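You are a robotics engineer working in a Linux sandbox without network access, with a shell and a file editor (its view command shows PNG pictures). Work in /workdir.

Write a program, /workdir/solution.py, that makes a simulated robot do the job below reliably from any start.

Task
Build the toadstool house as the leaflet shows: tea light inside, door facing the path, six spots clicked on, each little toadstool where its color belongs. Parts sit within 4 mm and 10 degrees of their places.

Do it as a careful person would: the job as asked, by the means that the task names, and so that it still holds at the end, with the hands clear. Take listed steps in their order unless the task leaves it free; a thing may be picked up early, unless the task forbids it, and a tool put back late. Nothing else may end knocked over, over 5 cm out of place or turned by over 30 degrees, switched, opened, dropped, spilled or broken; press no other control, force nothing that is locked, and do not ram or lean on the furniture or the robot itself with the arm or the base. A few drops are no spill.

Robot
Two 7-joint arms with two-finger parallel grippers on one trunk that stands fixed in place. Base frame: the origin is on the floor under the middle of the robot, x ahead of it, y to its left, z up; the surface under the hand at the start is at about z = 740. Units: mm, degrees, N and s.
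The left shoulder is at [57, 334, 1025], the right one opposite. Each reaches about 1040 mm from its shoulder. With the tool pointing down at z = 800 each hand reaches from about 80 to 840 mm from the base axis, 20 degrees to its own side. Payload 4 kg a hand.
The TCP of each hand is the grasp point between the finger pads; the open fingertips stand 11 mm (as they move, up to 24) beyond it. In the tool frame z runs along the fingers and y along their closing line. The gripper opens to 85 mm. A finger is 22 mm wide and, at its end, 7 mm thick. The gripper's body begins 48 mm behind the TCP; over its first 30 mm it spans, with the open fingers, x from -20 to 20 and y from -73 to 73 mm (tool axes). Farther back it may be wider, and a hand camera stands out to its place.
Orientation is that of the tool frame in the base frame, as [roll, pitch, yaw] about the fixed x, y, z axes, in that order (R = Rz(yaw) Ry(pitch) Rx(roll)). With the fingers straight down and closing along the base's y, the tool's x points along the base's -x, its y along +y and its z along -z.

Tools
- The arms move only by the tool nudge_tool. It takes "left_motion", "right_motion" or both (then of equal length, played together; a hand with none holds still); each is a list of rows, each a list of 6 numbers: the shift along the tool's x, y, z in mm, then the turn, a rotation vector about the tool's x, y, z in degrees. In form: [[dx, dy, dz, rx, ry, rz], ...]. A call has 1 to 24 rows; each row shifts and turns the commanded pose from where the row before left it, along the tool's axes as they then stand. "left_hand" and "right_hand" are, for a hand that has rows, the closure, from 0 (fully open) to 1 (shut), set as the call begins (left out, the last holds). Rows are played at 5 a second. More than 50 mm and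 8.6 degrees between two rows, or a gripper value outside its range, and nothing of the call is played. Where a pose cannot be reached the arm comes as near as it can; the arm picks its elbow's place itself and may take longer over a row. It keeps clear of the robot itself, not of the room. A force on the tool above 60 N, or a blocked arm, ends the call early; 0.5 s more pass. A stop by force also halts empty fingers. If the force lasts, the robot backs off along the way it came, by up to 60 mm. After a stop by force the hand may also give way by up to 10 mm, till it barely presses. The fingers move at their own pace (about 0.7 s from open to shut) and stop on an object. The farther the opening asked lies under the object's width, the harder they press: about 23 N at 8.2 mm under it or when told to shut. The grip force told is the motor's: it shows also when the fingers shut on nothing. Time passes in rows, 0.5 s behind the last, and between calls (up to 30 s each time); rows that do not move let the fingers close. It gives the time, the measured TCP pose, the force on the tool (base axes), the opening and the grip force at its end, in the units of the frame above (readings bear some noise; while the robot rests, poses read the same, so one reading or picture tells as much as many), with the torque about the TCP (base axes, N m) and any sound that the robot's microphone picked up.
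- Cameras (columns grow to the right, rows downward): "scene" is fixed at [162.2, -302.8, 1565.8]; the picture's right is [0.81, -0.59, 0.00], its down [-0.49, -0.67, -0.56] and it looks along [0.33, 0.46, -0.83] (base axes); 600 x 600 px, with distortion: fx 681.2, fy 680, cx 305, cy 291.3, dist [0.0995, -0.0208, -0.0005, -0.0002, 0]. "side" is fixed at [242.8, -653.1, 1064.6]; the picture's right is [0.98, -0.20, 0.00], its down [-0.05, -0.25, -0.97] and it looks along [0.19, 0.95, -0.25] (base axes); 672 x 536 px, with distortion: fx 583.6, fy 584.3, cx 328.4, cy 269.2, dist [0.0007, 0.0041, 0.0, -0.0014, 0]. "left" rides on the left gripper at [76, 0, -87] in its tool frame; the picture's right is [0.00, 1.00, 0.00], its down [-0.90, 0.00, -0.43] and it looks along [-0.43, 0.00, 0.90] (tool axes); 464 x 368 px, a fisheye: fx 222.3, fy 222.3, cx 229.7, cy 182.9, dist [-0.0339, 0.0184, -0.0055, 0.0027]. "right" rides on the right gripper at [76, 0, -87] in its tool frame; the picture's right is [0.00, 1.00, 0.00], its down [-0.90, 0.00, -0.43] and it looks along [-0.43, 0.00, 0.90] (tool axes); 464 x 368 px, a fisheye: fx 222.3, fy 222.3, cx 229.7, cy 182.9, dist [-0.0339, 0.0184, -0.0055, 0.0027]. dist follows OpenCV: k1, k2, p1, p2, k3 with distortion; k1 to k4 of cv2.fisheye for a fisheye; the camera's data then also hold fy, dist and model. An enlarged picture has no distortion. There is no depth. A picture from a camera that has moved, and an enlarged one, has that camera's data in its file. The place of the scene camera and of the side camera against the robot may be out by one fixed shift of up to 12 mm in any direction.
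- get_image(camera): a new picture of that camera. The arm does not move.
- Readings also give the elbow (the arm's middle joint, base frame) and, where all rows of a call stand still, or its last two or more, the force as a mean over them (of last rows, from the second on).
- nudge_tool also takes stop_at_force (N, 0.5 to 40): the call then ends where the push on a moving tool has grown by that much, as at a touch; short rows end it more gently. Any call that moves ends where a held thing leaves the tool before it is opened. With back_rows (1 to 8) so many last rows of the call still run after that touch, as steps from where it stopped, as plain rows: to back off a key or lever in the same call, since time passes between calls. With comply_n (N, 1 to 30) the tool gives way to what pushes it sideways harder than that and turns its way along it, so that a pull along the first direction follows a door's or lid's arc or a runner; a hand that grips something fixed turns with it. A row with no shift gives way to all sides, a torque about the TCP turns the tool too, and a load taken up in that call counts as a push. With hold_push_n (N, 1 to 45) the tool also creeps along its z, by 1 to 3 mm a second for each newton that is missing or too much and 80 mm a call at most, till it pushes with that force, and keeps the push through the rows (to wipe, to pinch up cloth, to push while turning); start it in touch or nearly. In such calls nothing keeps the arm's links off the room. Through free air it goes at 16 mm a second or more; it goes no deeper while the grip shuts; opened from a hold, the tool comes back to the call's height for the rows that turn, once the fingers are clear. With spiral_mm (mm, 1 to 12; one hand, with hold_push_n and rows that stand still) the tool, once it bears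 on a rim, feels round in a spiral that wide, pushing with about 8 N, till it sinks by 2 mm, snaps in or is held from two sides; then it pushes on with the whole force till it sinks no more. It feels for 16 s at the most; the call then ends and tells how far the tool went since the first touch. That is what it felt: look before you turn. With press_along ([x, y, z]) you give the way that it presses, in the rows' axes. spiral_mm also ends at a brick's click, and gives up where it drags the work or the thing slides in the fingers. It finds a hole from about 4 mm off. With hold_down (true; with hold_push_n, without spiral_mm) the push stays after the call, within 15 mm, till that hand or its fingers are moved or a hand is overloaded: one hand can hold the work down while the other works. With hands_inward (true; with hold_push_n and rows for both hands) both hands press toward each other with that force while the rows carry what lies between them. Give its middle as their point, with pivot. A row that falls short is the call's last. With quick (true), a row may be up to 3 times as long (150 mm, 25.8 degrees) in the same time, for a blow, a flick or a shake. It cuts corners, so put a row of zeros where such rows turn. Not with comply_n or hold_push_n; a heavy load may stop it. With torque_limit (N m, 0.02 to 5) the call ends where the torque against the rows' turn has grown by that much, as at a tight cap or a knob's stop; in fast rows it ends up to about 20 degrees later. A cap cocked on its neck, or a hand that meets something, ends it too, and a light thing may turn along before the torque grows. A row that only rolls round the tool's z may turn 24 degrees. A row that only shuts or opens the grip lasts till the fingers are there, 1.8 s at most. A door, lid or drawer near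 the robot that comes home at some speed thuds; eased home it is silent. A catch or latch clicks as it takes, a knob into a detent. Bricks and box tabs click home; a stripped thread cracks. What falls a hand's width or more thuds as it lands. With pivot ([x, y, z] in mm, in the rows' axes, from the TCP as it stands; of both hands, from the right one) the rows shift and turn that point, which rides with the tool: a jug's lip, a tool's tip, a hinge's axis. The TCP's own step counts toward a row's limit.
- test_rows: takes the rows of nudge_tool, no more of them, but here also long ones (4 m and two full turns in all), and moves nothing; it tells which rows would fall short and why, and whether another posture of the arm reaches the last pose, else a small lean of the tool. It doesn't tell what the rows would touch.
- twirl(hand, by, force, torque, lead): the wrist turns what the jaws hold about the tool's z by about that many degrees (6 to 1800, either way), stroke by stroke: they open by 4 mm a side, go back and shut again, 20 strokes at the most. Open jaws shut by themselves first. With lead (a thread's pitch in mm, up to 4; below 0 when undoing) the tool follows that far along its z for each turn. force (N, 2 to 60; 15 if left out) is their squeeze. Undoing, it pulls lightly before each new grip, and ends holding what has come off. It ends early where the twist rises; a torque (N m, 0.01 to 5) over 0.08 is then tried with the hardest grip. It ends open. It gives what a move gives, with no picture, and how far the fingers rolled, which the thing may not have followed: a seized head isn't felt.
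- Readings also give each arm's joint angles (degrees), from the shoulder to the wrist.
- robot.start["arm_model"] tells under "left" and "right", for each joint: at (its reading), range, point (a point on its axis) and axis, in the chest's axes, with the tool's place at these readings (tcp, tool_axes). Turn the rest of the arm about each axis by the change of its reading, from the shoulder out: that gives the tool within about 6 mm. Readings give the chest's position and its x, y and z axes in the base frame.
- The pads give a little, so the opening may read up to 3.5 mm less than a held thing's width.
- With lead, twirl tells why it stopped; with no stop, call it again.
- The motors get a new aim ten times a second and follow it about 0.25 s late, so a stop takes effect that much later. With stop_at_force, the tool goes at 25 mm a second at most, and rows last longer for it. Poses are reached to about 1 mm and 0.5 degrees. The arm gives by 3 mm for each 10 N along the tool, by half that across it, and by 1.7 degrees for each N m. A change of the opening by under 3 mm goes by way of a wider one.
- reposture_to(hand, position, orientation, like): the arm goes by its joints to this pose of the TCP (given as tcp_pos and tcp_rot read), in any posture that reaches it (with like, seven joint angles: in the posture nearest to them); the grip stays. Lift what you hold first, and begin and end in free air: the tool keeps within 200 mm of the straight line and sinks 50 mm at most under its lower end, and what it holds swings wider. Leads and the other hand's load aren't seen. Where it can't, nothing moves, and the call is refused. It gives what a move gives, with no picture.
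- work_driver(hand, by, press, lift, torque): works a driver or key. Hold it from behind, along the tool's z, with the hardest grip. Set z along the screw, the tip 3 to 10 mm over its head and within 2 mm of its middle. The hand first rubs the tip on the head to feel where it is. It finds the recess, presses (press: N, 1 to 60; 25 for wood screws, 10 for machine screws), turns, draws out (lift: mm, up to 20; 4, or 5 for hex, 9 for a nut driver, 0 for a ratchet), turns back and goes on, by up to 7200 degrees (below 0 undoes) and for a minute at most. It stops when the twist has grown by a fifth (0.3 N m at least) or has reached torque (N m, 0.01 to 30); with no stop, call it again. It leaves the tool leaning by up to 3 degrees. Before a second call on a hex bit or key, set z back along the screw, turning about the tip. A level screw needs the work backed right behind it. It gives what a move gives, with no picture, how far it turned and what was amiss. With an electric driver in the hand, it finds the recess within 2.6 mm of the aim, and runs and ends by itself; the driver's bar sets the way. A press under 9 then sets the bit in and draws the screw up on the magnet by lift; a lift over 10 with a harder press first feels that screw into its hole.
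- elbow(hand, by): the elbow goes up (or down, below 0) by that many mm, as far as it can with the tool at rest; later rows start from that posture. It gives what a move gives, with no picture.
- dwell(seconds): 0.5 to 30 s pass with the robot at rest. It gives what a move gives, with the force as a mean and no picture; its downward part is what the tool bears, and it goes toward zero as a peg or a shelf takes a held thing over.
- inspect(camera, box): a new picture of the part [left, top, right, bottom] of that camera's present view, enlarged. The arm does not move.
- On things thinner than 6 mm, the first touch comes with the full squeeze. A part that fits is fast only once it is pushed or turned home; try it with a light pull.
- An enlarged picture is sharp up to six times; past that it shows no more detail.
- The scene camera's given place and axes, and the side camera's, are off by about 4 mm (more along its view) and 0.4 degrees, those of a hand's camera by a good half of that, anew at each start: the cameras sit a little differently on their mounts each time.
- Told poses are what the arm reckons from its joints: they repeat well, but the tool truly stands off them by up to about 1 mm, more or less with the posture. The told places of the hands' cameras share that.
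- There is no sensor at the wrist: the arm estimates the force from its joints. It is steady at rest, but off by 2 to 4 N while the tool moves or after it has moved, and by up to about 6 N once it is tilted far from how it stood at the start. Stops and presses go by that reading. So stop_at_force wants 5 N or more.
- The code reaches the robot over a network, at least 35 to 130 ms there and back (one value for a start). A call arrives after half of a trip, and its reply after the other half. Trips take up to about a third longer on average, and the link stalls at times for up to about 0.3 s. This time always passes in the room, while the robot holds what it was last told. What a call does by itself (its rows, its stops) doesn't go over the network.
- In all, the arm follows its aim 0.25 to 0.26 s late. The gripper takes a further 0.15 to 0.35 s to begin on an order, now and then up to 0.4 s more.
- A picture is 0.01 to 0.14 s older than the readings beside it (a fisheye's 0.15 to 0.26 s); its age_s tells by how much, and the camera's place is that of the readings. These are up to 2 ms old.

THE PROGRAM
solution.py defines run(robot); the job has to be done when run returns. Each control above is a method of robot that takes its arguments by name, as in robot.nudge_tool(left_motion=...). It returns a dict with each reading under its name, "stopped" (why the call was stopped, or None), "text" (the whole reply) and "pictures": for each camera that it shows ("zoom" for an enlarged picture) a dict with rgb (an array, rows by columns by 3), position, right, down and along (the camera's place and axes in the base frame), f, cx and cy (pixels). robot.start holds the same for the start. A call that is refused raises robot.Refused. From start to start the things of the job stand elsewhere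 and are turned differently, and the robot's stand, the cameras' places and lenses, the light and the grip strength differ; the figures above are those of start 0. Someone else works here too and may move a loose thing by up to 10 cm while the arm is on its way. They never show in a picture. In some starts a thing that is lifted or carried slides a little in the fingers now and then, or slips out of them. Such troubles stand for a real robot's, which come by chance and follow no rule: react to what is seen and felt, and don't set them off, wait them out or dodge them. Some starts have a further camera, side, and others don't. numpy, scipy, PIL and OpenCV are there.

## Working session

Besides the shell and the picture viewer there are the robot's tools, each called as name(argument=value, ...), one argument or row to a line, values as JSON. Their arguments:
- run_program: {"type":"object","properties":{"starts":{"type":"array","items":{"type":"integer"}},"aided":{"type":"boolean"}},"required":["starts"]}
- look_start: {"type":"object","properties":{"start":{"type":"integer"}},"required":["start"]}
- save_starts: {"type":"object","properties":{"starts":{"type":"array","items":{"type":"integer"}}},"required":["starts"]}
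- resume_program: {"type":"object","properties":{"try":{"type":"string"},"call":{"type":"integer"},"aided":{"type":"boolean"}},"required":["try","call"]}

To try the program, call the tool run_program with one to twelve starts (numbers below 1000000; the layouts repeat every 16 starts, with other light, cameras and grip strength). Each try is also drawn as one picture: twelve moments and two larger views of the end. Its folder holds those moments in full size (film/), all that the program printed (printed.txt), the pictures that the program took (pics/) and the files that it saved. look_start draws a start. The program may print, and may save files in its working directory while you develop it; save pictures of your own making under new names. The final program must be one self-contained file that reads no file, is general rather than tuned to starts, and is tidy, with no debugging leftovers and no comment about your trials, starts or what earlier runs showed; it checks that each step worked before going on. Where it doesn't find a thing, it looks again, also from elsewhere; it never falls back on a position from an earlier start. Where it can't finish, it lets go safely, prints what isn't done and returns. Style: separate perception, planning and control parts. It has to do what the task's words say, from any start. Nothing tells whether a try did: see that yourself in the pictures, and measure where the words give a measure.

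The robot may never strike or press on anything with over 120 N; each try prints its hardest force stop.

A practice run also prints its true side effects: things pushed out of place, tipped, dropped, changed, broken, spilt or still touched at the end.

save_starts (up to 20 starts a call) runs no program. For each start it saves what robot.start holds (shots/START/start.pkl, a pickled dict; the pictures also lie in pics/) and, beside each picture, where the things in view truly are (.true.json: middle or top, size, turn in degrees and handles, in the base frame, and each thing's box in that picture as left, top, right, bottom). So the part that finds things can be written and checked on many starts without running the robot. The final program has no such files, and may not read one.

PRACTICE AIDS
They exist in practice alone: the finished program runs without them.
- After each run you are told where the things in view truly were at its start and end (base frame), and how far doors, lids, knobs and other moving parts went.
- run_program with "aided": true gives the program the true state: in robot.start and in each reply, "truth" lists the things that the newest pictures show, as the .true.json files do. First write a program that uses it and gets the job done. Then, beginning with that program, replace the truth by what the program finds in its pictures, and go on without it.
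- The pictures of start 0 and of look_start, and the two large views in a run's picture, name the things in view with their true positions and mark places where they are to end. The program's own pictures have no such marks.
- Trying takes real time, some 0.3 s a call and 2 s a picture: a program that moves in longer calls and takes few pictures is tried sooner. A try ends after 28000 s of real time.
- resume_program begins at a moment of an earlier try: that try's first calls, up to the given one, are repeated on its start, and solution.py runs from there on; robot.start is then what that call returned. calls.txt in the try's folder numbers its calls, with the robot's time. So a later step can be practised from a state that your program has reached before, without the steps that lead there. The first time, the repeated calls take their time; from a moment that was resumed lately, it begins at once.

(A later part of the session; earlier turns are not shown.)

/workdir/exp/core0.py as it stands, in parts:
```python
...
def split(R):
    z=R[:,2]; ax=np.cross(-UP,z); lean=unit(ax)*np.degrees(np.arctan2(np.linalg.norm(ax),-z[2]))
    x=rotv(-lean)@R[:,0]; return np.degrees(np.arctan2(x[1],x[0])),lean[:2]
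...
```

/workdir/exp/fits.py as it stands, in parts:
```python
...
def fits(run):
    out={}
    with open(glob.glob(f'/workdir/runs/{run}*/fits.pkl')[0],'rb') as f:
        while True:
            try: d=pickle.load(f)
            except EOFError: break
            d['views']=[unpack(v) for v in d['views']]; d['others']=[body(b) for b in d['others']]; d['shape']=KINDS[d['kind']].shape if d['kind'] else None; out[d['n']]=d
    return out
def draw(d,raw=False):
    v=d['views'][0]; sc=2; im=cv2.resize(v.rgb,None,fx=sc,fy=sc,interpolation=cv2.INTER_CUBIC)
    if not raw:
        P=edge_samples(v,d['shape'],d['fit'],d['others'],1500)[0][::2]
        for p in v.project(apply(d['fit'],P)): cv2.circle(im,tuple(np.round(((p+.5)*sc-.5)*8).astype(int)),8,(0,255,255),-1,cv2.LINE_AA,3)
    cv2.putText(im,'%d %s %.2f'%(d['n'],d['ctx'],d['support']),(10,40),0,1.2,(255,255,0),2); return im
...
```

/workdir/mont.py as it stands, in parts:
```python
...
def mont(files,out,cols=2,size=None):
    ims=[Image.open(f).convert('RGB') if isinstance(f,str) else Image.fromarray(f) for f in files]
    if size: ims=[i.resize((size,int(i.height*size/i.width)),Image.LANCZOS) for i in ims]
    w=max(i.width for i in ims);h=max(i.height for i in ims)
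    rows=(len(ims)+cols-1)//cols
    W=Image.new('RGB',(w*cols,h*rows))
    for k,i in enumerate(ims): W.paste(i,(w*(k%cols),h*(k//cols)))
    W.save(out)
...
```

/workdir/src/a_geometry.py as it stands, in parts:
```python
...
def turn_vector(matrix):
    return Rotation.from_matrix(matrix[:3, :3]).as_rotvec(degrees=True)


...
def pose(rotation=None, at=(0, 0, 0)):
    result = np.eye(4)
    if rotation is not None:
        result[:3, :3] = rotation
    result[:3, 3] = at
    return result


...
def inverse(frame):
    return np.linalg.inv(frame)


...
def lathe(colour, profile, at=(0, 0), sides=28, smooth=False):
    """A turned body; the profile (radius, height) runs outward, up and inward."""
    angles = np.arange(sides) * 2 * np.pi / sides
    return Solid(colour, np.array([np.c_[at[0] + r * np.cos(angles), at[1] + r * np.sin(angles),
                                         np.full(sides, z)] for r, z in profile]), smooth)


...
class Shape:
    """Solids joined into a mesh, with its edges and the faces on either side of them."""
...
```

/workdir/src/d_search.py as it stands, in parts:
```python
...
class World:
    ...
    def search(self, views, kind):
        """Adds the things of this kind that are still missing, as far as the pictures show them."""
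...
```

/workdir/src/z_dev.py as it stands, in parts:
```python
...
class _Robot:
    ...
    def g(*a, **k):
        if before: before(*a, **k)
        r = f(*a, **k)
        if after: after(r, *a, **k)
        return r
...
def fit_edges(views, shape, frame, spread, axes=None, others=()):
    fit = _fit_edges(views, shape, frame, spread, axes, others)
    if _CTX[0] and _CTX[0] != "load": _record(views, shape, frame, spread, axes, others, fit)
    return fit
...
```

run_program(
  starts=[1,2,3],
)

```text
start 1: the program ran to its end; ended at 1095 s after 591 calls; force stops 0; side effects: none; picture: runs/011_start1/film.png
truly, at the start (base frame, mm): garden base middle [544.0, 206.0, 751.0], turned -10.0 degrees; battery tea light middle [528.0, 492.0, 758.0], turned -178.0 degrees; house wall middle [501.0, 404.0, 771.0], turned 160.0 degrees; door panel middle [563.0, 27.0, 776.0], turned -90.0 degrees; window panel middle [433.0, -121.0, 757.0], turned 57.0 degrees; window panel middle [529.0, -36.0, 767.0], turned 77.0 degrees; toadstool roof middle [657.0, 473.0, 768.0], turned 27.0 degrees; chimney middle [435.0, 37.0, 761.0], turned -48.0 degrees; little toadstool middle [815.0, -92.0, 763.0], turned -119.0 degrees; little toadstool middle [675.0, -58.0, 770.0], turned -143.0 degrees; little toadstool middle [734.0, 79.0, 758.0], turned 180.0 degrees; picket fence middle [634.0, 2.0, 772.0], turned -90.0 degrees; picket fence middle [634.0, -86.0, 772.0], turned -90.0 degrees; roof spot middle [579.0, -156.0, 746.0], turned 3.0 degrees; roof spot middle [466.0, -23.0, 746.0], turned 128.0 degrees; roof spot middle [483.0, -164.0, 746.0], turned 88.0 degrees
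truly, at the end (base frame, mm): garden base middle [545.0, 206.0, 751.0], turned -10.0 degrees; battery tea light middle [550.0, 235.0, 770.0], turned 112.0 degrees; house wall middle [550.0, 235.0, 783.0], turned -10.0 degrees; door panel middle [545.0, 205.0, 787.0], turned -10.0 degrees; window panel middle [521.0, 225.0, 797.0], turned -70.0 degrees; window panel middle [573.0, 214.0, 797.0], turned 50.0 degrees; toadstool roof middle [551.0, 234.0, 836.0], turned -11.0 degrees; chimney middle [373.0, 37.0, 750.0], turned -84.0 degrees; little toadstool middle [815.0, -92.0, 763.0], turned -119.0 degrees; little toadstool middle [675.0, -58.0, 770.0], turned -143.0 degrees; little toadstool middle [734.0, 79.0, 758.0], turned 180.0 degrees; picket fence middle [634.0, 2.0, 772.0], turned -90.0 degrees; picket fence middle [634.0, -86.0, 772.0], turned -90.0 degrees; roof spot middle [575.0, 262.0, 851.0], turned 100.0 degrees; roof spot middle [514.0, 241.0, 851.0], turned 133.0 degrees; roof spot middle [563.0, 199.0, 851.0], turned 108.0 degrees
Setback: the chimney is not where it was.
Setback: no way was found to take the chimney.
Setback: no way was found to take the chimney.
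Setback: no way was found to take the chimney.
time 1581 calls 591

start 2: the program ran to its end; ended at 996 s after 597 calls; force stops 0; side effects: none; picture: runs/011_start2/film.png
truly, at the start (base frame, mm): garden base middle [558.0, 106.0, 751.0], turned 89.0 degrees; battery tea light middle [442.0, 406.0, 758.0], turned 44.0 degrees; house wall middle [429.0, 311.0, 771.0], turned -4.0 degrees; door panel middle [435.0, -61.0, 776.0], turned -91.0 degrees; window panel middle [465.0, -252.0, 757.0], turned 102.0 degrees; window panel middle [664.0, -115.0, 757.0], turned 22.0 degrees; toadstool roof middle [611.0, 346.0, 768.0], turned -52.0 degrees; chimney middle [385.0, 114.0, 761.0], turned -46.0 degrees; little toadstool middle [344.0, -167.0, 763.0], turned 96.0 degrees; little toadstool middle [299.0, -53.0, 760.0], turned -12.0 degrees; little toadstool middle [291.0, -179.0, 758.0], turned -42.0 degrees; picket fence middle [505.0, -88.0, 772.0], turned -91.0 degrees; picket fence middle [503.0, -176.0, 772.0], turned -91.0 degrees; roof spot middle [354.0, -243.0, 746.0], turned -2.0 degrees; roof spot middle [356.0, 171.0, 746.0], turned 124.0 degrees; roof spot middle [429.0, -272.0, 746.0], turned -63.0 degrees
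truly, at the end (base frame, mm): garden base middle [558.0, 106.0, 751.0], turned 89.0 degrees; battery tea light middle [528.0, 107.0, 770.0], turned 72.0 degrees; house wall middle [528.0, 106.0, 783.0], turned 88.0 degrees; door panel middle [559.0, 105.0, 787.0], turned 88.0 degrees; window panel middle [544.0, 132.0, 797.0], turned 148.0 degrees; window panel middle [543.0, 80.0, 797.0], turned 28.0 degrees; toadstool roof middle [529.0, 106.0, 836.0], turned -92.0 degrees; chimney middle [529.0, 105.0, 870.0], turned -48.0 degrees; little toadstool middle [344.0, -167.0, 763.0], turned 96.0 degrees; little toadstool middle [545.0, 168.0, 762.0], turned 44.0 degrees; little toadstool middle [575.0, 194.0, 770.0], turned 47.0 degrees; picket fence middle [505.0, -88.0, 772.0], turned -91.0 degrees; picket fence middle [503.0, -176.0, 772.0], turned -91.0 degrees; roof spot middle [530.0, 143.0, 851.0], turned -2.0 degrees; roof spot middle [561.0, 124.0, 851.0], turned -162.0 degrees; roof spot middle [497.0, 126.0, 851.0], turned -48.0 degrees
Setback: a part slipped out of the fingers.
Setback: the spot has slid too far in the fingers.
Setback: a part slipped out of the fingers.
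Setback: no way was found to take the yellow toadstool.
Setback: no way was found to take the yellow toadstool.
Setback: no way was found to take the yellow toadstool.
time 1587 calls 597

start 3: the program ran to its end; ended at 779 s after 455 calls; force stops 0; side effects: house spot0 is still touched; picture: runs/011_start3/film.png
truly, at the start (base frame, mm): garden base middle [571.0, 247.0, 751.0], turned -86.0 degrees; battery tea light middle [338.0, 464.0, 758.0], turned 42.0 degrees; house wall middle [385.0, 380.0, 771.0], turned -3.0 degrees; door panel middle [515.0, 79.0, 776.0], turned -90.0 degrees; window panel middle [719.0, 170.0, 757.0], turned -29.0 degrees; window panel middle [430.0, 155.0, 757.0], turned -155.0 degrees; toadstool roof middle [601.0, 486.0, 768.0], turned -43.0 degrees; chimney middle [338.0, 119.0, 761.0], turned -147.0 degrees; little toadstool middle [722.0, 45.0, 763.0], turned -58.0 degrees; little toadstool middle [373.0, 58.0, 760.0], turned -98.0 degrees; little toadstool middle [737.0, -94.0, 758.0], turned -50.0 degrees; picket fence middle [585.0, 54.0, 772.0], turned -90.0 degrees; picket fence middle [585.0, -34.0, 772.0], turned -90.0 degrees; roof spot middle [390.0, -71.0, 746.0], turned 101.0 degrees; roof spot middle [323.0, -13.0, 746.0], turned 38.0 degrees; roof spot middle [438.0, 11.0, 746.0], turned 121.0 degrees
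truly, at the end (base frame, mm): garden base middle [571.0, 247.0, 751.0], turned -86.0 degrees; battery tea light middle [601.0, 249.0, 770.0], turned 47.0 degrees; house wall middle [601.0, 248.0, 783.0], turned -87.0 degrees; door panel middle [571.0, 247.0, 787.0], turned -87.0 degrees; window panel middle [588.0, 221.0, 797.0], turned -26.0 degrees; window panel middle [584.0, 274.0, 797.0], turned -146.0 degrees; toadstool roof middle [601.0, 249.0, 836.0], turned -86.0 degrees; chimney middle [338.0, 119.0, 761.0], turned -147.0 degrees; little toadstool middle [722.0, 45.0, 763.0], turned -58.0 degrees; little toadstool middle [373.0, 58.0, 760.0], turned -98.0 degrees; little toadstool middle [737.0, -94.0, 758.0], turned -50.0 degrees; picket fence middle [585.0, 54.0, 772.0], turned -90.0 degrees; picket fence middle [585.0, -34.0, 772.0], turned -90.0 degrees; roof spot middle [329.0, 534.0, 1030.0], turned 161.0 degrees; roof spot middle [603.0, 212.0, 851.0], turned 29.0 degrees; roof spot middle [570.0, 228.0, 851.0], turned -175.0 degrees
Setback: a part slipped out of the fingers.
Setback: the spot has slid too far in the fingers.
Setback: the spot has slid too far in the fingers.
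Setback: the spot has slid too far in the fingers.
Setback: the spot has slid too far in the fingers.
time 1302 calls 455
```

```bash
cd /workdir; cat > exp/sum.py <<'EOF'
"""sum.py RUN [from_step to_step] : condensed log"""
import sys,glob,re
for f in sorted(glob.glob(f'/workdir/runs/{sys.argv[1]}*/log.txt')):
    print('==',f.split('/')[-2]); out=''
    for l in open(f):
        w=l.split()
        if len(w)<3: continue
        if w[2]=='STEP': out+='\n%s %s %s:'%(w[1],w[3],w[4][:5])
        elif w[2]=='take': m=re.search(r'(left|right) cost (\d+) \(w(\d+) g(\d+) tilt (\S+)',l); out+=' %s%s t%s'%(m[1][0].upper(),m[2],m[5])+('' if ' to ' not in l else '')
        elif w[2]=='PRESS': out+=' P%s%.1f'%('+' if w[3]=='True' else '-',float(re.search(r'\[(.*)\]',l)[1].split()[2]))
        elif w[2]=='SETBACK': out+=' !%s %s'%(w[1],' '.join(w[3:]))
        elif w[2]=='test': out+=' (test)'
        elif w[2]=='calibrated': out+=' cal %.2f'%float(w[4])
        elif w[2].startswith('fit'):
            if w[3]=='locate': q=re.search(r'(True|False) q (\S+) rest (\d)',l); out+=' q%s%s%s'%(q[2][1:],'' if q[3]=='0' else 'r'+q[3],'' if q[1]=='True' else 'X#'+w[2][3:])
            else:
                m=re.search(r'sup (\S+) n (\d+) \[(.*?)\] \[(.*?)\]',l); s=float(m[1]); d=[float(x) for x in m[3].split()]; r=[float(x) for x in m[4].split()]
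                nd=sum(x*x for x in d)**.5; nr=sum(x*x for x in r)**.5
                if (s<.68 and int(m[2])>=80) or nd>(2.2 if w[3]=='seated' else 1.6) or nr>3.5: out+=' [#%s %s %.2f d%.1f,%.1f,%.1f r%.0f,%.0f]'%(w[2][3:],w[3],s,*d,*r[:2])
        elif 'heard' in l and 'snap' not in l: out+=' <%s>'%re.search(r'heard: (.*?) (chain|$)',l)[1]
    print(out)
EOF
python3 exp/sum.py 011_
```

```text
== 011_start1
 cal 0.31 cal 0.20
c72 0 tea: q.92 L2 t0/0 P+1.0
c92 1 wall: q.90 L8 t0/0 [#11 anchor 0.61 d-0.1,-0.1,-0.1 r-0,-0] P+-0.2
c111 2 windo: q.94 L20 t0/0 P+-0.4
c129 3 windo: q.95 L26 t0/0 P+-0.6
c148 4 door: q.88 L17 t0/0 P+1.6
c167 5 roof: q.88 L1 t0/0 P+-0.3
c185 6 spot: q.99 L4 t0/0 P+0.5
c203 7 spot: q.99 L8 t0/0 P+1.2
c221 8 spot: q.97 L11 t0/0 P+0.9
c239 9 spot: q.98 L11 t0/0 [#57 load 0.73 d0.1,0.1,-0.3 r0,-4] P+0.1
c257 10 spot: q.99 L30 t10/10 P+0.5
c275 11 spot: q.95 L55 t20/20 P+1.0
c293 12 chimn: q.94X#73 !c296 the chimney is not where it was
c334 12 chimn: q.78r1 q.75r1 q.80r1 q.79r1 q.79r1 q.78r1 q.77r1 q.79r1 q.79r1 q.76r1 q.79r1 q.78r1 !c394 no way was found to take the chimney
c432 12 chimn: q.78r1 q.78r1 q.77r1 q.78r1 q.79r1 q.79r1 q.79r1 q.77r1 q.78r1 q.78r1 q.77r1 q.75r1 !c492 no way was found to take the chimney
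c530 12 chimn: q.78r1 q.80r1 q.78r1 q.79r1 q.78r1 q.78r1 q.79r1 q.79r1 q.78r1 q.77r1 q.79r1 q.78r1 !c590 no way was found to take the chimney
== 011_start2
 cal 0.24 cal 0.23
c72 0 tea: q.92 L2 t0/0 P+1.2
c92 1 wall: q.91 L4 t0/0 !c100 a part slipped out of the fingers
c138 1 wall: q.91 L4 t0/0 [#12 anchor 0.65 d0.5,-0.2,0.3 r-0,-0] P+-0.1
c156 2 windo: q.95 L30 t10/10 P+-0.9
c175 3 windo: q.94 R24 t10/10 P+-0.2
c194 4 door: (test) (test) q.96 R30 t10/10 P+-1.0
c215 5 roof: (test) (test) (test) (test) (test) (test) q.87 L0 t0/0 q.86 L15 t20/20 P+-0.0
c259 6 spot: q.96 L4 t0/0 P+0.9 [#45 seated 0.99 d0.3,-0.1,2.4 r0,-0]
c277 7 spot: q.99 L8 t0/0 P+1.1 [#51 seated 0.98 d-0.9,0.3,2.5 r-0,-0]
c295 8 spot: q.99 L7 t0/0 [#54 load 0.75 d0.4,0.3,-0.6 r-0,-5] !c305 the spot has slid too far in the fingers
c349 8 spot: q.98 L7 t0/0 P+1.2 [#61 seated 0.98 d0.7,-0.8,2.6 r0,-0]
c367 9 spot: q.99 L11 t0/0 P+1.3
c385 10 spot: q.96 L15 t0/0 P+0.9 [#73 seated 0.98 d-0.0,-0.2,2.5 r0,-0]
c403 11 spot: (test) (test) (test) (test) q.85 L36 t0/0 P+-0.5 [#79 seated 0.99 d0.4,-0.8,2.1 r0,-0]
c429 12 chimn: q.98 L1 t0/0 P+-0.4
c447 13 purpl: q.93 L9 t0/0 P+0.3
c465 14 yello: q.93 L7 t0/0 [#95 load 0.46 d-2.2,-0.6,-1.7 r0,-16] [#96 load 0.40 d3.4,0.1,-0.1 r-29,35] !c482 a part slipped out of the fingers
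c520 14 yello: !c520 no way was found to take the yellow toadstool
c558 14 yello: !c558 no way was found to take the yellow toadstool
c596 14 yello: !c596 no way was found to take the yellow toadstool
== 011_start3
 cal 0.24 cal 0.29
c71 0 tea: q.92 L9 t0/0 P+1.4
c91 1 wall: q.89 L6 t0/0 [#9 load 0.82 d0.7,-0.2,4.8 r0,0] [#11 anchor 0.65 d0.4,0.6,0.2 r0,-0] P+0.3
c109 2 windo: q.95 L20 t10/10 P+1.6
c127 3 windo: q.89 L16 t0/0 P+-0.6
c145 4 door: q.79 L17 t0/0 P+-0.9
c163 5 roof: q.84 L2 t0/0 !c171 a part slipped out of the fingers
c210 5 roof: q.85 L1 t0/0 P+-0.1
c228 6 spot: q.92 L3 t0/0 P+1.0
c246 7 spot: q.98 L6 t0/0 P+0.8 [#49 seated 0.98 d0.4,-0.2,2.7 r-0,0]
c264 8 spot: q.98 L5 t0/0 P+1.0 [#55 seated 0.98 d0.3,-0.2,2.6 r-0,0]
c282 9 spot: q.98 L6 t0/0 [#58 load 0.69 d0.1,-0.1,-0.5 r0,-5] !c292 the spot has slid too far in the fingers
c336 9 spot: q.97 L4 t0/0 [#62 load 0.74 d1.0,0.1,-1.0 r2,-6] !c346 the spot has slid too far in the fingers
c390 9 spot: q.83 L4 t0/0 [#66 load 0.73 d1.4,-0.0,-1.5 r0,-5] !c400 the spot has slid too far in the fingers [#67 load 0.70 d2.5,0.2,-2.1 r-7,-32]
c444 9 spot: q.97 L5 t0/0 [#69 anchor 0.86 d1.9,0.1,0.3 r-0,-0] [#70 load 0.68 d0.3,0.0,-0.5 r0,-5] !c454 the spot has slid too far in the fingers
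```

```bash
cd /workdir && cat > /tmp/t.py <<'EOF'
exec(open('/workdir/exp/fits.py').read().split("if __name__")[0])
A=fits('011_start3'); B=fits('011_start2'); C=fits('011_start1')
mont([draw(A[58]),draw(A[58],1),draw(A[62]),draw(A[66]),draw(B[95]),draw(B[96]),draw(B[54]),draw(C[73]),draw(C[74])],'/tmp/o.png',3,480)
EOF
OMP_NUM_THREADS=1 python3 /tmp/t.py; awk '/STEP 14/{n++} n==1' runs/011_start2/log.txt | cut -c1-190 | head -24;  awk '/STEP 1 /{n++} n==1' runs/011_start2/log.txt | cut -c1-250 | head -12; awk '/STEP 5 /{n++} n==1' runs/011_start3/log.txt | cut -c1-250 | head -12; grep -h "test " runs/011_start2/log.txt | cut -c1-260
```

```text
1211 c465 STEP 14 yellow toadstool
1216 c467    l 16 {'left_hand': 0.49} [299.3 -52.2 845.1] w 42.9 F [-1.4  1.3 -2.2] chain [-0.4 -0.1 -0.9] [0.  0.2 0.1]
1216 c467       err [-0.55  0.19 -1.07] 0.23
1218 c468    fit92 locate yellow toadstool True q 0.93 rest 0 [299.33 -54.13 760.17] [-0.52 -1.74  0.14] 0.1
1218 c468 take yellow toadstool left cost 7 (w27 g0 tilt 0/0 open 16/6) to [518.1  199.31 752.5 ]
1220 c469    l 4 {'left_hand': 0.49} [299.2 -54.2 811. ] w 42.9 F [-1.2  1.3 -0.8] chain [-0.3 -0.3 -0.5] [ 0.1  0.3 -0. ]
1222 c470    l 6 {'stop_at_force': 8.0} [299.5 -53.7 785.9] w 42.9 F [-1.6  1.8 -0.7] chain [-0.1  0.2 -0.7] [ 0.1  0.4 -0.1]
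1224 c471    l 4 {'left_hand': 1.0} [298.9 -53.9 786. ] w 26.1 F [-0.1  0.9 -1.7] chain [-0.7  0.  -0.6] [ 0.3  0.  -0.1]
1226 c472    l 5 {'stop_at_force': 15} [299.4 -54.3 806.3] w 26.1 F [-1.   0.3 -1.1] chain [-0.1 -0.4 -0.3] [ 0.2 -0.1 -0.1]
1232 c473    l 15 {} [518.3 199.1 829.9] w 26.1 F [-0.7  1.4 -1.3] chain [-0.  -0.2 -1.3] [-0.  -0.1  0. ]
1233 c474    fit93 anchor garden base sup 0.88 n 388 [0.   0.02 0.08] [-0.05  0.02  0.01]
1235 c475    fit94 load yellow toadstool sup 0.84 n 237 [-0.48  0.23 -0.37] [-0.35 -0.44  0.01]
1237 c476    l 4 {} [518.3 200.4 812.7] w 22.4 F [-1.1  1.6 -1.8] chain [ 0.1  0.6 -1.3] [-0.1  0.  -0. ]
1239 c477    fit95 load yellow toadstool sup 0.46 n 150 [-2.24 -0.62 -1.72] [  0.43 -15.74  -0.03]
1247 c478    l 23 {} [517.  199.9 811.7] w 22.4 F [-1.2  2.1 -0.4] chain [ 0.  -0.6 -1.1] [-0.2  0.1  0.1]
1250 c479    fit96 load yellow toadstool sup 0.40 n 247 [ 3.36  0.14 -0.11] [-28.97  34.68   0.92]
1252 c480    fit97 anchor garden base sup 0.69 n 202 [-0.08  0.06 -0.19] [ 0.02 -0.02  0.08]
1253 c481    l 1 {} [516.7 201.4 811.2] w 22.4 F [-1.4  0.3 -1.1] chain [-0.1  0.7 -1.3] [-0.3  0.1  0.1]
1258 c482    l 8 {'stop_at_force': 8.0} [516.2 200.2 791.4] w 0.0 F [-0.3  0.2 -1.8] stopped: stopped in row 8 (left hand): the held thing left the tool; the commanded pose is now the measur
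1258 c482 SETBACK a part slipped out of the fingers
1263 c483    l 16 {} [ 329.8  534.6 1049.1] w 0.0 F [-1.5  0.1 -2.7] chain [-0.2  0.2 -0.9] [-0.2  0.1 -0.2]
1265 c484    r 12 {'right_hand': 0.01} [ 361.9 -268.1  967.1] w 84.5 F [0.8 0.1 2.6] chain [-2.4  0.2 -0.4] [ 0.2 -0.1  0.2]
1270 c486    r 10 {'right_hand': 0.01} [ 552.5 -267.3  966.7] w 84.5 F [-1.1  1.1  1.8] chain [-2.   0.9 -0.6] [ 0.1 -0.1  0.2]
1273 c488    r 9 {'right_hand': 0.01} [ 704.3 -271.1  963.1] w 84.5 F [0.  1.1 2.1] chain [-1.9  1.   0.4] [ 0.  -0.1  0.2]
 334 c92 STEP 1 wall
 338 c94    l 11 {'left_hand': 0.75} [455.9 324.3 869.6] w 20.8 F [-1.   0.4 -1.3] chain [-0.3  0.2  0.4] [-0.1 -0.  -0. ]
 340 c95    fit7 locate wall True q 0.91 rest 0 [429.   311.7  771.15] [-0.39  0.46 -0.44] 0.1
 340 c95 take wall left cost 4 (w5 g0 tilt 0/0 open 16/6) to [528.12 107.34 752.5 ]
 342 c96    l 4 {'left_hand': 0.75} [456.  324.8 833.7] w 20.8 F [-0.5  2.2 -0.1] chain [0.  0.1 0.2] [-0.  -0.  -0.1]
 343 c97    l 7 {'stop_at_force': 8.0} [455.9 324.5 808.1] w 20.8 F [-0.5  1.5 -1.1] chain [-0.1 -0.2 -0.4] [-0.1  0.1 -0.1]
 345 c98    l 4 {'left_hand': 1.0} [455.9 324.5 808.2] w 5.0 F [-0.1  2.5 -1.9] chain [-0.1 -0.2 -0.3] [-0.1  0.1 -0.1]
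 347 c99    l 5 {'stop_at_force': 15} [456.5 324.9 828.3] w 5.0 F [-0.8  2.5 -1.8] chain [ 0.5  0.2 -0.2] [-0.1 -0.  -0.1]
 350 c100    l 17 {} [466.4 262.4 881.3] w 0.0 F [-1.  -0.6 -0.5] stopped: stopped in row 9 (left hand): the held thing left the tool; the commanded pose is now the measured one chain [0. 0. 0.] [ 0. -0. -0.]
 350 c100 SETBACK a part slipped out of the fingers
 354 c101    l 14 {} [ 330.1  536.  1049.7] w 0.0 F [-1.4  0.6 -1.6] chain [ 0.1  1.6 -0.3] [-0.1 -0.2 -0. ]
 354 c101       err [ 0.1  1.6 -0.3] 0.22
 479 c163 STEP 5 roof
 483 c165    l 11 {'left_hand': 0.51} [600.2 487.  867. ] w 42.0 F [-0.5  3.3  2.1] chain [-0.   0.7 -0.3] [-0.1  0.1  0.1]
 485 c166    fit31 locate roof True q 0.84 rest 0 [600.72 486.75 768.24] [0.47 0.46 0.16] 0.0
 485 c166 take roof left cost 2 (w26 g0 tilt 0/0 open 16/6) to [601.14 248.75 808.5 ]
 487 c167    l 4 {'left_hand': 0.51} [600.7 486.6 832.2] w 42.0 F [0.1 4.2 0.7] chain [-0.   0.1 -0.3] [-0.2  0.2  0.1]
 489 c168    l 6 {'stop_at_force': 8.0} [600.8 486.7 807. ] w 42.0 F [0.1 2.2 0.8] chain [ 0.   0.1 -0.5] [-0.2  0.2  0.2]
 491 c169    l 4 {'left_hand': 1.0} [600.9 486.8 807. ] w 24.8 F [0.4 1.5 1.1] chain [ 0.1  0.2 -0.5] [-0.1 -0.1  0.2]
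 494 c170    l 5 {'stop_at_force': 15} [600.5 486.7 826.7] w 24.8 F [0.9 2.5 0.2] chain [-0.2  0.1 -0.8] [-0.1 -0.1  0.2]
 497 c171    l 11 {} [553.7 350.2 885.8] w 0.0 F [-1.5  1.5  2.5] stopped: stopped in row 8 (left hand): the held thing left the tool; the commanded pose is now the measured one chain [0. 0. 0.] [-0. -0.  0.]
 497 c171 SETBACK a part slipped out of the fingers
 501 c172    l 14 {} [ 330.6  537.5 1049. ] w 0.0 F [ 0.   3.1 -0.7] chain [ 0.6  3.1 -1. ] [ 0.   0.1 -0.1]
 503 c173    l 1 {} [ 330.4  534.5 1050. ] w 0.0 F [-0.4  3.6 -0.4] chain [ 1.   3.2 -1. ] [ 0.   0.2 -0.2]
 603 c195    test left hand would fall short: row 3, 4, 5, 6, 7, 8, 9, 10, 11 (row 3: the arm would meet the other arm; short by 196.0 mm and 29.0 degrees; no clear posture reaches the last pose from here; it does with the tool turned by [-22.0, -21.0, 0.0] de
 604 c196    test left hand would fall short: row 3, 4 (row 3: the arm would meet the other arm; short by 196.0 mm and 29.0 degrees; another posture of the arm reaches the last pose)
 662 c216    test left hand would fall short: row 6, 7 (row 6: the arm would meet the other arm; short by 62.0 mm and 9.0 degrees; no clear posture reaches the last pose from here; it does with the tool turned by [4.0, -15.0, 0.0] degrees about the base axes)
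 664 c218    test left hand would fall short: row 6, 7 (row 6: the arm would meet the other arm; short by 44.0 mm and 4.0 degrees; no clear posture reaches the last pose from here; it does with the tool turned by [7.0, -13.0, 0.0] degrees about the base axes)
 666 c220    test left hand would fall short: row 6, 7, 8 (row 6: the arm would meet the other arm; short by 4.0 mm and 1.0 degrees; no clear posture reaches the last pose from here; it does with the tool turned by [0.0, -15.0, 0.0] degrees about the base axes
 668 c222    test left hand would fall short: row 6, 7 (row 6: the arm would meet the other arm; short by 44.0 mm and 13.0 degrees; no clear posture reaches the last pose from here; it does with the tool turned by [0.0, -15.0, 0.0] degrees about the base axes)
 670 c224    test left hand would fall short: row 7, 8, 9 (row 7: the arm would meet the other arm; short by 21.0 mm and 12.0 degrees; no clear posture reaches the last pose from here; it does with the tool turned by [-13.0, -7.0, 0.0] degrees about the base a
 671 c226    test left hand would fall short: row 6, 7 (row 6: the arm would meet the other arm; short by 38.0 mm and 6.0 degrees; another posture of the arm reaches the last pose)
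1106 c404    test right hand would fall short: row 6, 7 (row 6: the arm would meet the other arm; short by 62.0 mm and 6.0 degrees; no clear posture reaches the last pose from here; it does with the tool turned by [13.0, -8.0, 0.0] degrees about the base axes)
1107 c406    test right hand would fall short: row 7, 8 (row 7: the arm would meet the other arm; short by 62.0 mm and 9.0 degrees; no clear posture reaches the last pose from here; it does with the tool turned by [13.0, -8.0, 0.0] degrees about the base axes)
1109 c408    test right hand would fall short: row 7, 8 (row 7: the arm would meet the other arm; short by 61.0 mm and 4.0 degrees; no clear posture reaches the last pose from here; it does with the tool turned by [7.0, -13.0, 0.0] degrees about the base axes)
1110 c410    test right hand would fall short: row 6, 7 (row 6: the arm would meet the other arm; short by 63.0 mm and 4.0 degrees; no clear posture reaches the last pose from here; it does with the tool turned by [7.0, -13.0, 0.0] degrees about the base axes)
```

View /tmp/o.png

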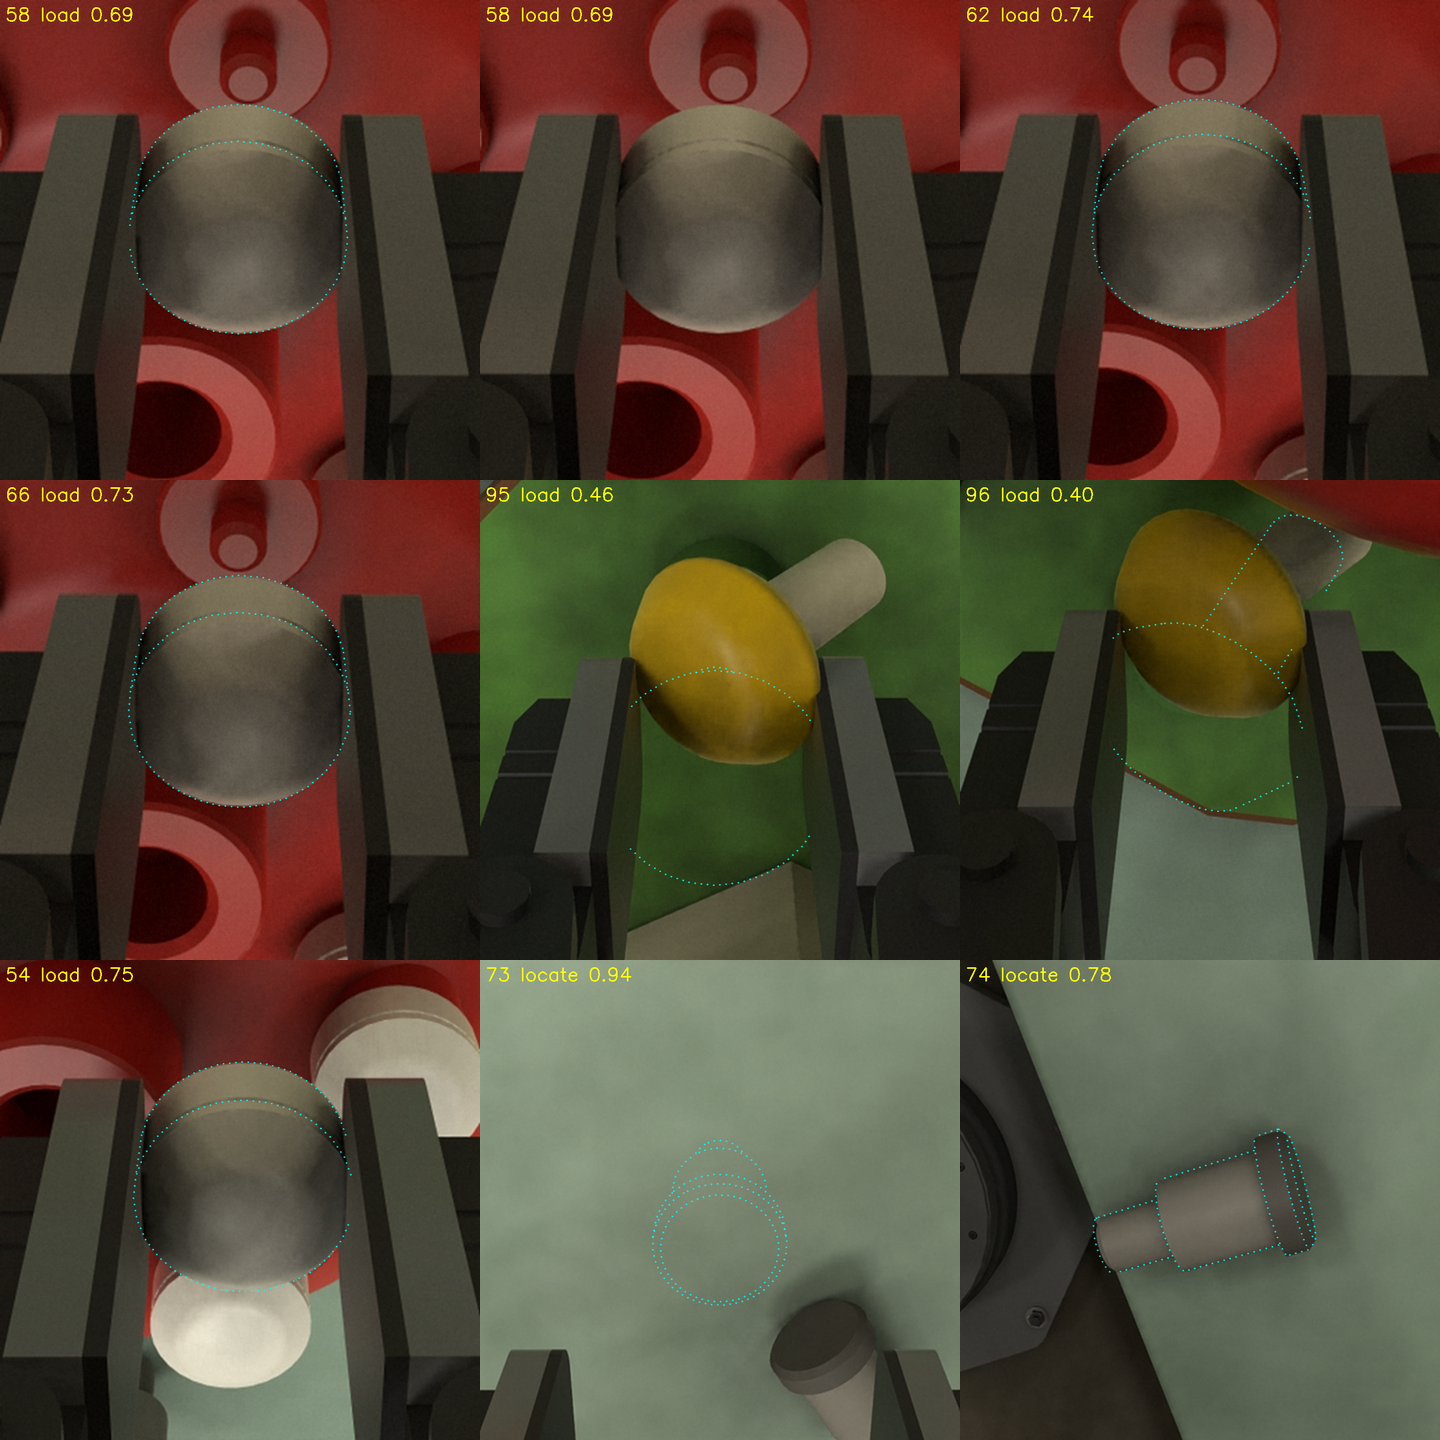

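```bash
cd /workdir
cat > /tmp/t.py <<'EOF'
exec(open('/workdir/exp/fits.py').read().split("if __name__")[0])
D=[d for r in ('010_','011_start1','011_start2','011_start3') for d in fits(r).values() if d['kind']=='spot']
def mk(r,h,smooth): return Shape([lathe("white", [(0, 6), (3.2, 6), (3.2, 1.2), (4.4, 0), (r, 0), (r, 3)]), lathe("white",[(r,3),(r, h), (6.1, 10.7), (0, 12)],smooth=smooth)])
for r,h,sm in ((9.5,7.4,False),(9.5,7.4,True),(9.6,7.4,True),(9.6,7.1,True),(9.6,7.7,True),(9.7,7.4,True)):
    sh=mk(r,h,sm); o=''
    for ctx in ('locate','seated','load'):
        R=[]
        for d in D:
            if d['ctx']!=ctx or ctx=='load' and 'pivot' not in d: continue
            v=d['views'][0]; fr=d['frame'] if ctx!='locate' else d['fit']; ax=d['axes'] if ctx=='load' else pose(at=fr[:3,3])
            f=fit_edges([v],sh,fr,(1.5,1.5,3,3,5,.1),ax,d['others']); e=inverse(ax)@f.frame@inverse(fr)@ax
            R.append([f.support,*e[:3,3],*turn_vector(e)[:2]])
        R=np.array(R); o+='\n   %s %s +- %s'%(ctx,np.median(R,0),1.48*np.median(abs(R-np.median(R,0)),0))
    print(r,h,sm,o)
EOF
OMP_NUM_THREADS=1 python3 /tmp/t.py; awk '/STEP 12/{n++} n==2' runs/011_start1/log.txt | cut -c1-150 | head -14
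```

```text
9.5 7.4 False 
   locate [ 0.69  0.37 -0.18  1.5   0.02  0.17] +- [0.02 0.15 0.23 0.57 0.16 0.21]
   seated [ 0.69  0.45 -0.12  2.65  0.   -0.03] +- [0.04 0.54 0.65 1.16 0.46 0.4 ]
   load [ 0.56  0.25  0.03 -0.53  0.06 -0.38] +- [0.06 0.62 0.14 1.53 0.34 1.38]
9.5 7.4 True 
   locate [ 0.77 -0.1   0.04  3.49  0.1   3.05] +- [0.1  0.39 0.15 3.33 2.1  7.84]
   seated [ 0.81  1.1  -0.09  6.04  0.41  6.5 ] +- [0.12 0.91 1.13 1.95 4.11 7.72]
   load [ 0.56  0.18  0.1   1.59  0.05 -3.52] +- [0.07 0.93 0.3  2.46 1.06 5.51]
9.6 7.4 True 
   locate [0.84 0.45 0.06 3.89 1.2  4.49] +- [0.08 1.34 0.49 0.94 2.4  4.14]
   seated [ 0.82  0.83 -0.23  5.32  2.57  7.75] +- [0.09 0.56 1.36 1.73 3.38 6.06]
   load [ 0.56  1.46  0.05 -0.61 -0.3  -6.25] +- [0.07 1.39 0.19 2.25 1.76 3.57]
9.6 7.1 True 
   locate [ 0.8  -0.16  0.11  1.73  0.32  3.11] +- [ 0.06  0.66  0.32  4.2   3.19 12.06]
   seated [ 0.82  0.97 -0.11  5.45  1.83  7.31] +- [0.09 0.61 1.26 1.65 5.18 8.1 ]
   load [ 0.54  1.14  0.16 -0.55 -0.9  -7.96] +- [0.08 1.07 0.26 1.16 1.69 3.77]
9.6 7.7 True 
   locate [ 0.88  0.96 -0.41  3.82  1.75  6.83] +- [0.04 0.77 0.88 0.46 1.56 1.38]
   seated [ 0.81  0.76 -0.79  4.88  2.49  6.77] +- [0.09 0.62 1.33 1.34 3.47 4.68]
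   load [ 0.6   1.5   0.05 -0.68  0.2  -5.39] +- [0.06 1.3  0.15 2.12 2.17 5.36]
9.7 7.4 True 
   locate [0.86 0.44 0.02 3.06 1.89 6.57] +- [0.04 1.01 0.8  0.73 1.59 2.6 ]
   seated [ 0.78  0.47 -0.67  4.24  2.65  8.04] +- [0.1  0.47 0.82 1.15 3.67 5.29]
   load [ 0.6   1.44  0.13 -0.69 -0.8  -6.71] +- [0.05 0.78 0.19 1.38 2.39 3.22]
 948 c334 STEP 12 chimney
 966 c336    l 15 {'left_hand': 0.53} [396.8  36.8 828.2] w 39.9 F [-1.4 -1.6 -2.1] chain [-0.1  0.7 -0.6] [0.1 0.3 0.1]
 971 c338    l 15 {'left_hand': 0.01} [364.8   8.  831.2] w 84.4 F [ 1.6 -1.6  0.3] chain [-0.1  0.4 -0.1] [-0.2 -0.   0. ]
 973 c339    fit74 locate chimney True q 0.78 rest 1 [373.56  36.41 750.25] [-0.23  0.97  0.06] 1.7
 977 c341    l 15 {'left_hand': 0.53} [397.   35.9 828.8] w 39.1 F [-1.1 -1.6 -2.1] chain [0.2 0.1 0.1] [-0.1 -0.   0.1]
 983 c343    l 15 {'left_hand': 0.01} [364.1   8.6 831.4] w 84.7 F [0.3 0.5 1.2] chain [0.3 0.2 0.3] [0.  0.2 0. ]
 984 c344    fit75 locate chimney True q 0.75 rest 1 [373.28  36.4  750.23] [-0.28  0.08 -0.03] 0.2
 988 c346    l 15 {'left_hand': 0.53} [396.6  36.5 828. ] w 39.9 F [-0.6  0.2 -2.3] chain [ 0.3  0.6 -0.4] [0.  0.1 0.2]
 993 c348    l 15 {'left_hand': 0.01} [362.8   8.6 831.5] w 85.1 F [-0.5 -1.1  0.4] chain [-0.5  0.1  0.6] [-0.1 -0.1 -0.1]
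 995 c349    fit76 locate chimney True q 0.80 rest 1 [373.07  36.16 750.09] [-0.21 -0.27 -0.14] 0.1
 999 c351    l 15 {'left_hand': 0.53} [396.6  35.8 827.8] w 39.1 F [ 0.7 -0.9 -3.4] chain [ 0.4  0.1 -0.3] [-0.1  0.2  0.1]
1005 c353    l 15 {'left_hand': 0.01} [363.4   8.9 831. ] w 84.4 F [-0.8 -2.1 -1.4] chain [0.3 0.5 0.4] [-0.4  0.1 -0.1]
1007 c354    fit77 locate chimney True q 0.79 rest 1 [373.31  36.04 750.32] [ 0.25 -0.17  0.23] 0.2
1013 c356    l 15 {'left_hand': 0.53} [396.2  36.3 827.9] w 39.1 F [-2.1 -0.6 -1.8] chain [-0.2  0.6 -0.4] [-0.2  0.1  0.4]
```

```bash
cd /workdir && wc -l src/*.py && cat build.py
```

```text
  190 src/a_geometry.py
  225 src/b_kit.py
  258 src/c_edges.py
  244 src/d_search.py
  277 src/e_plan.py
  161 src/f_control.py
  153 src/g_scout.py
  187 src/h_job.py
   99 src/z_dev.py
 1794 total
"""build.py [final | STATE.pkl]"""
import glob,sys
arg=sys.argv[1] if len(sys.argv)>1 else None
parts=[open(f).read().strip('\n') for f in sorted(glob.glob('/workdir/src/[a-y]_*.py'))]
text='\n\n\n'.join(parts)+'\n'
if arg!='final': text+='\nRESUME = %r\n'%arg+open('/workdir/src/z_dev.py').read()
open('/workdir/solution.py','w').write(text); compile(text,'solution.py','exec'); print(len(text.splitlines()),'lines')
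```

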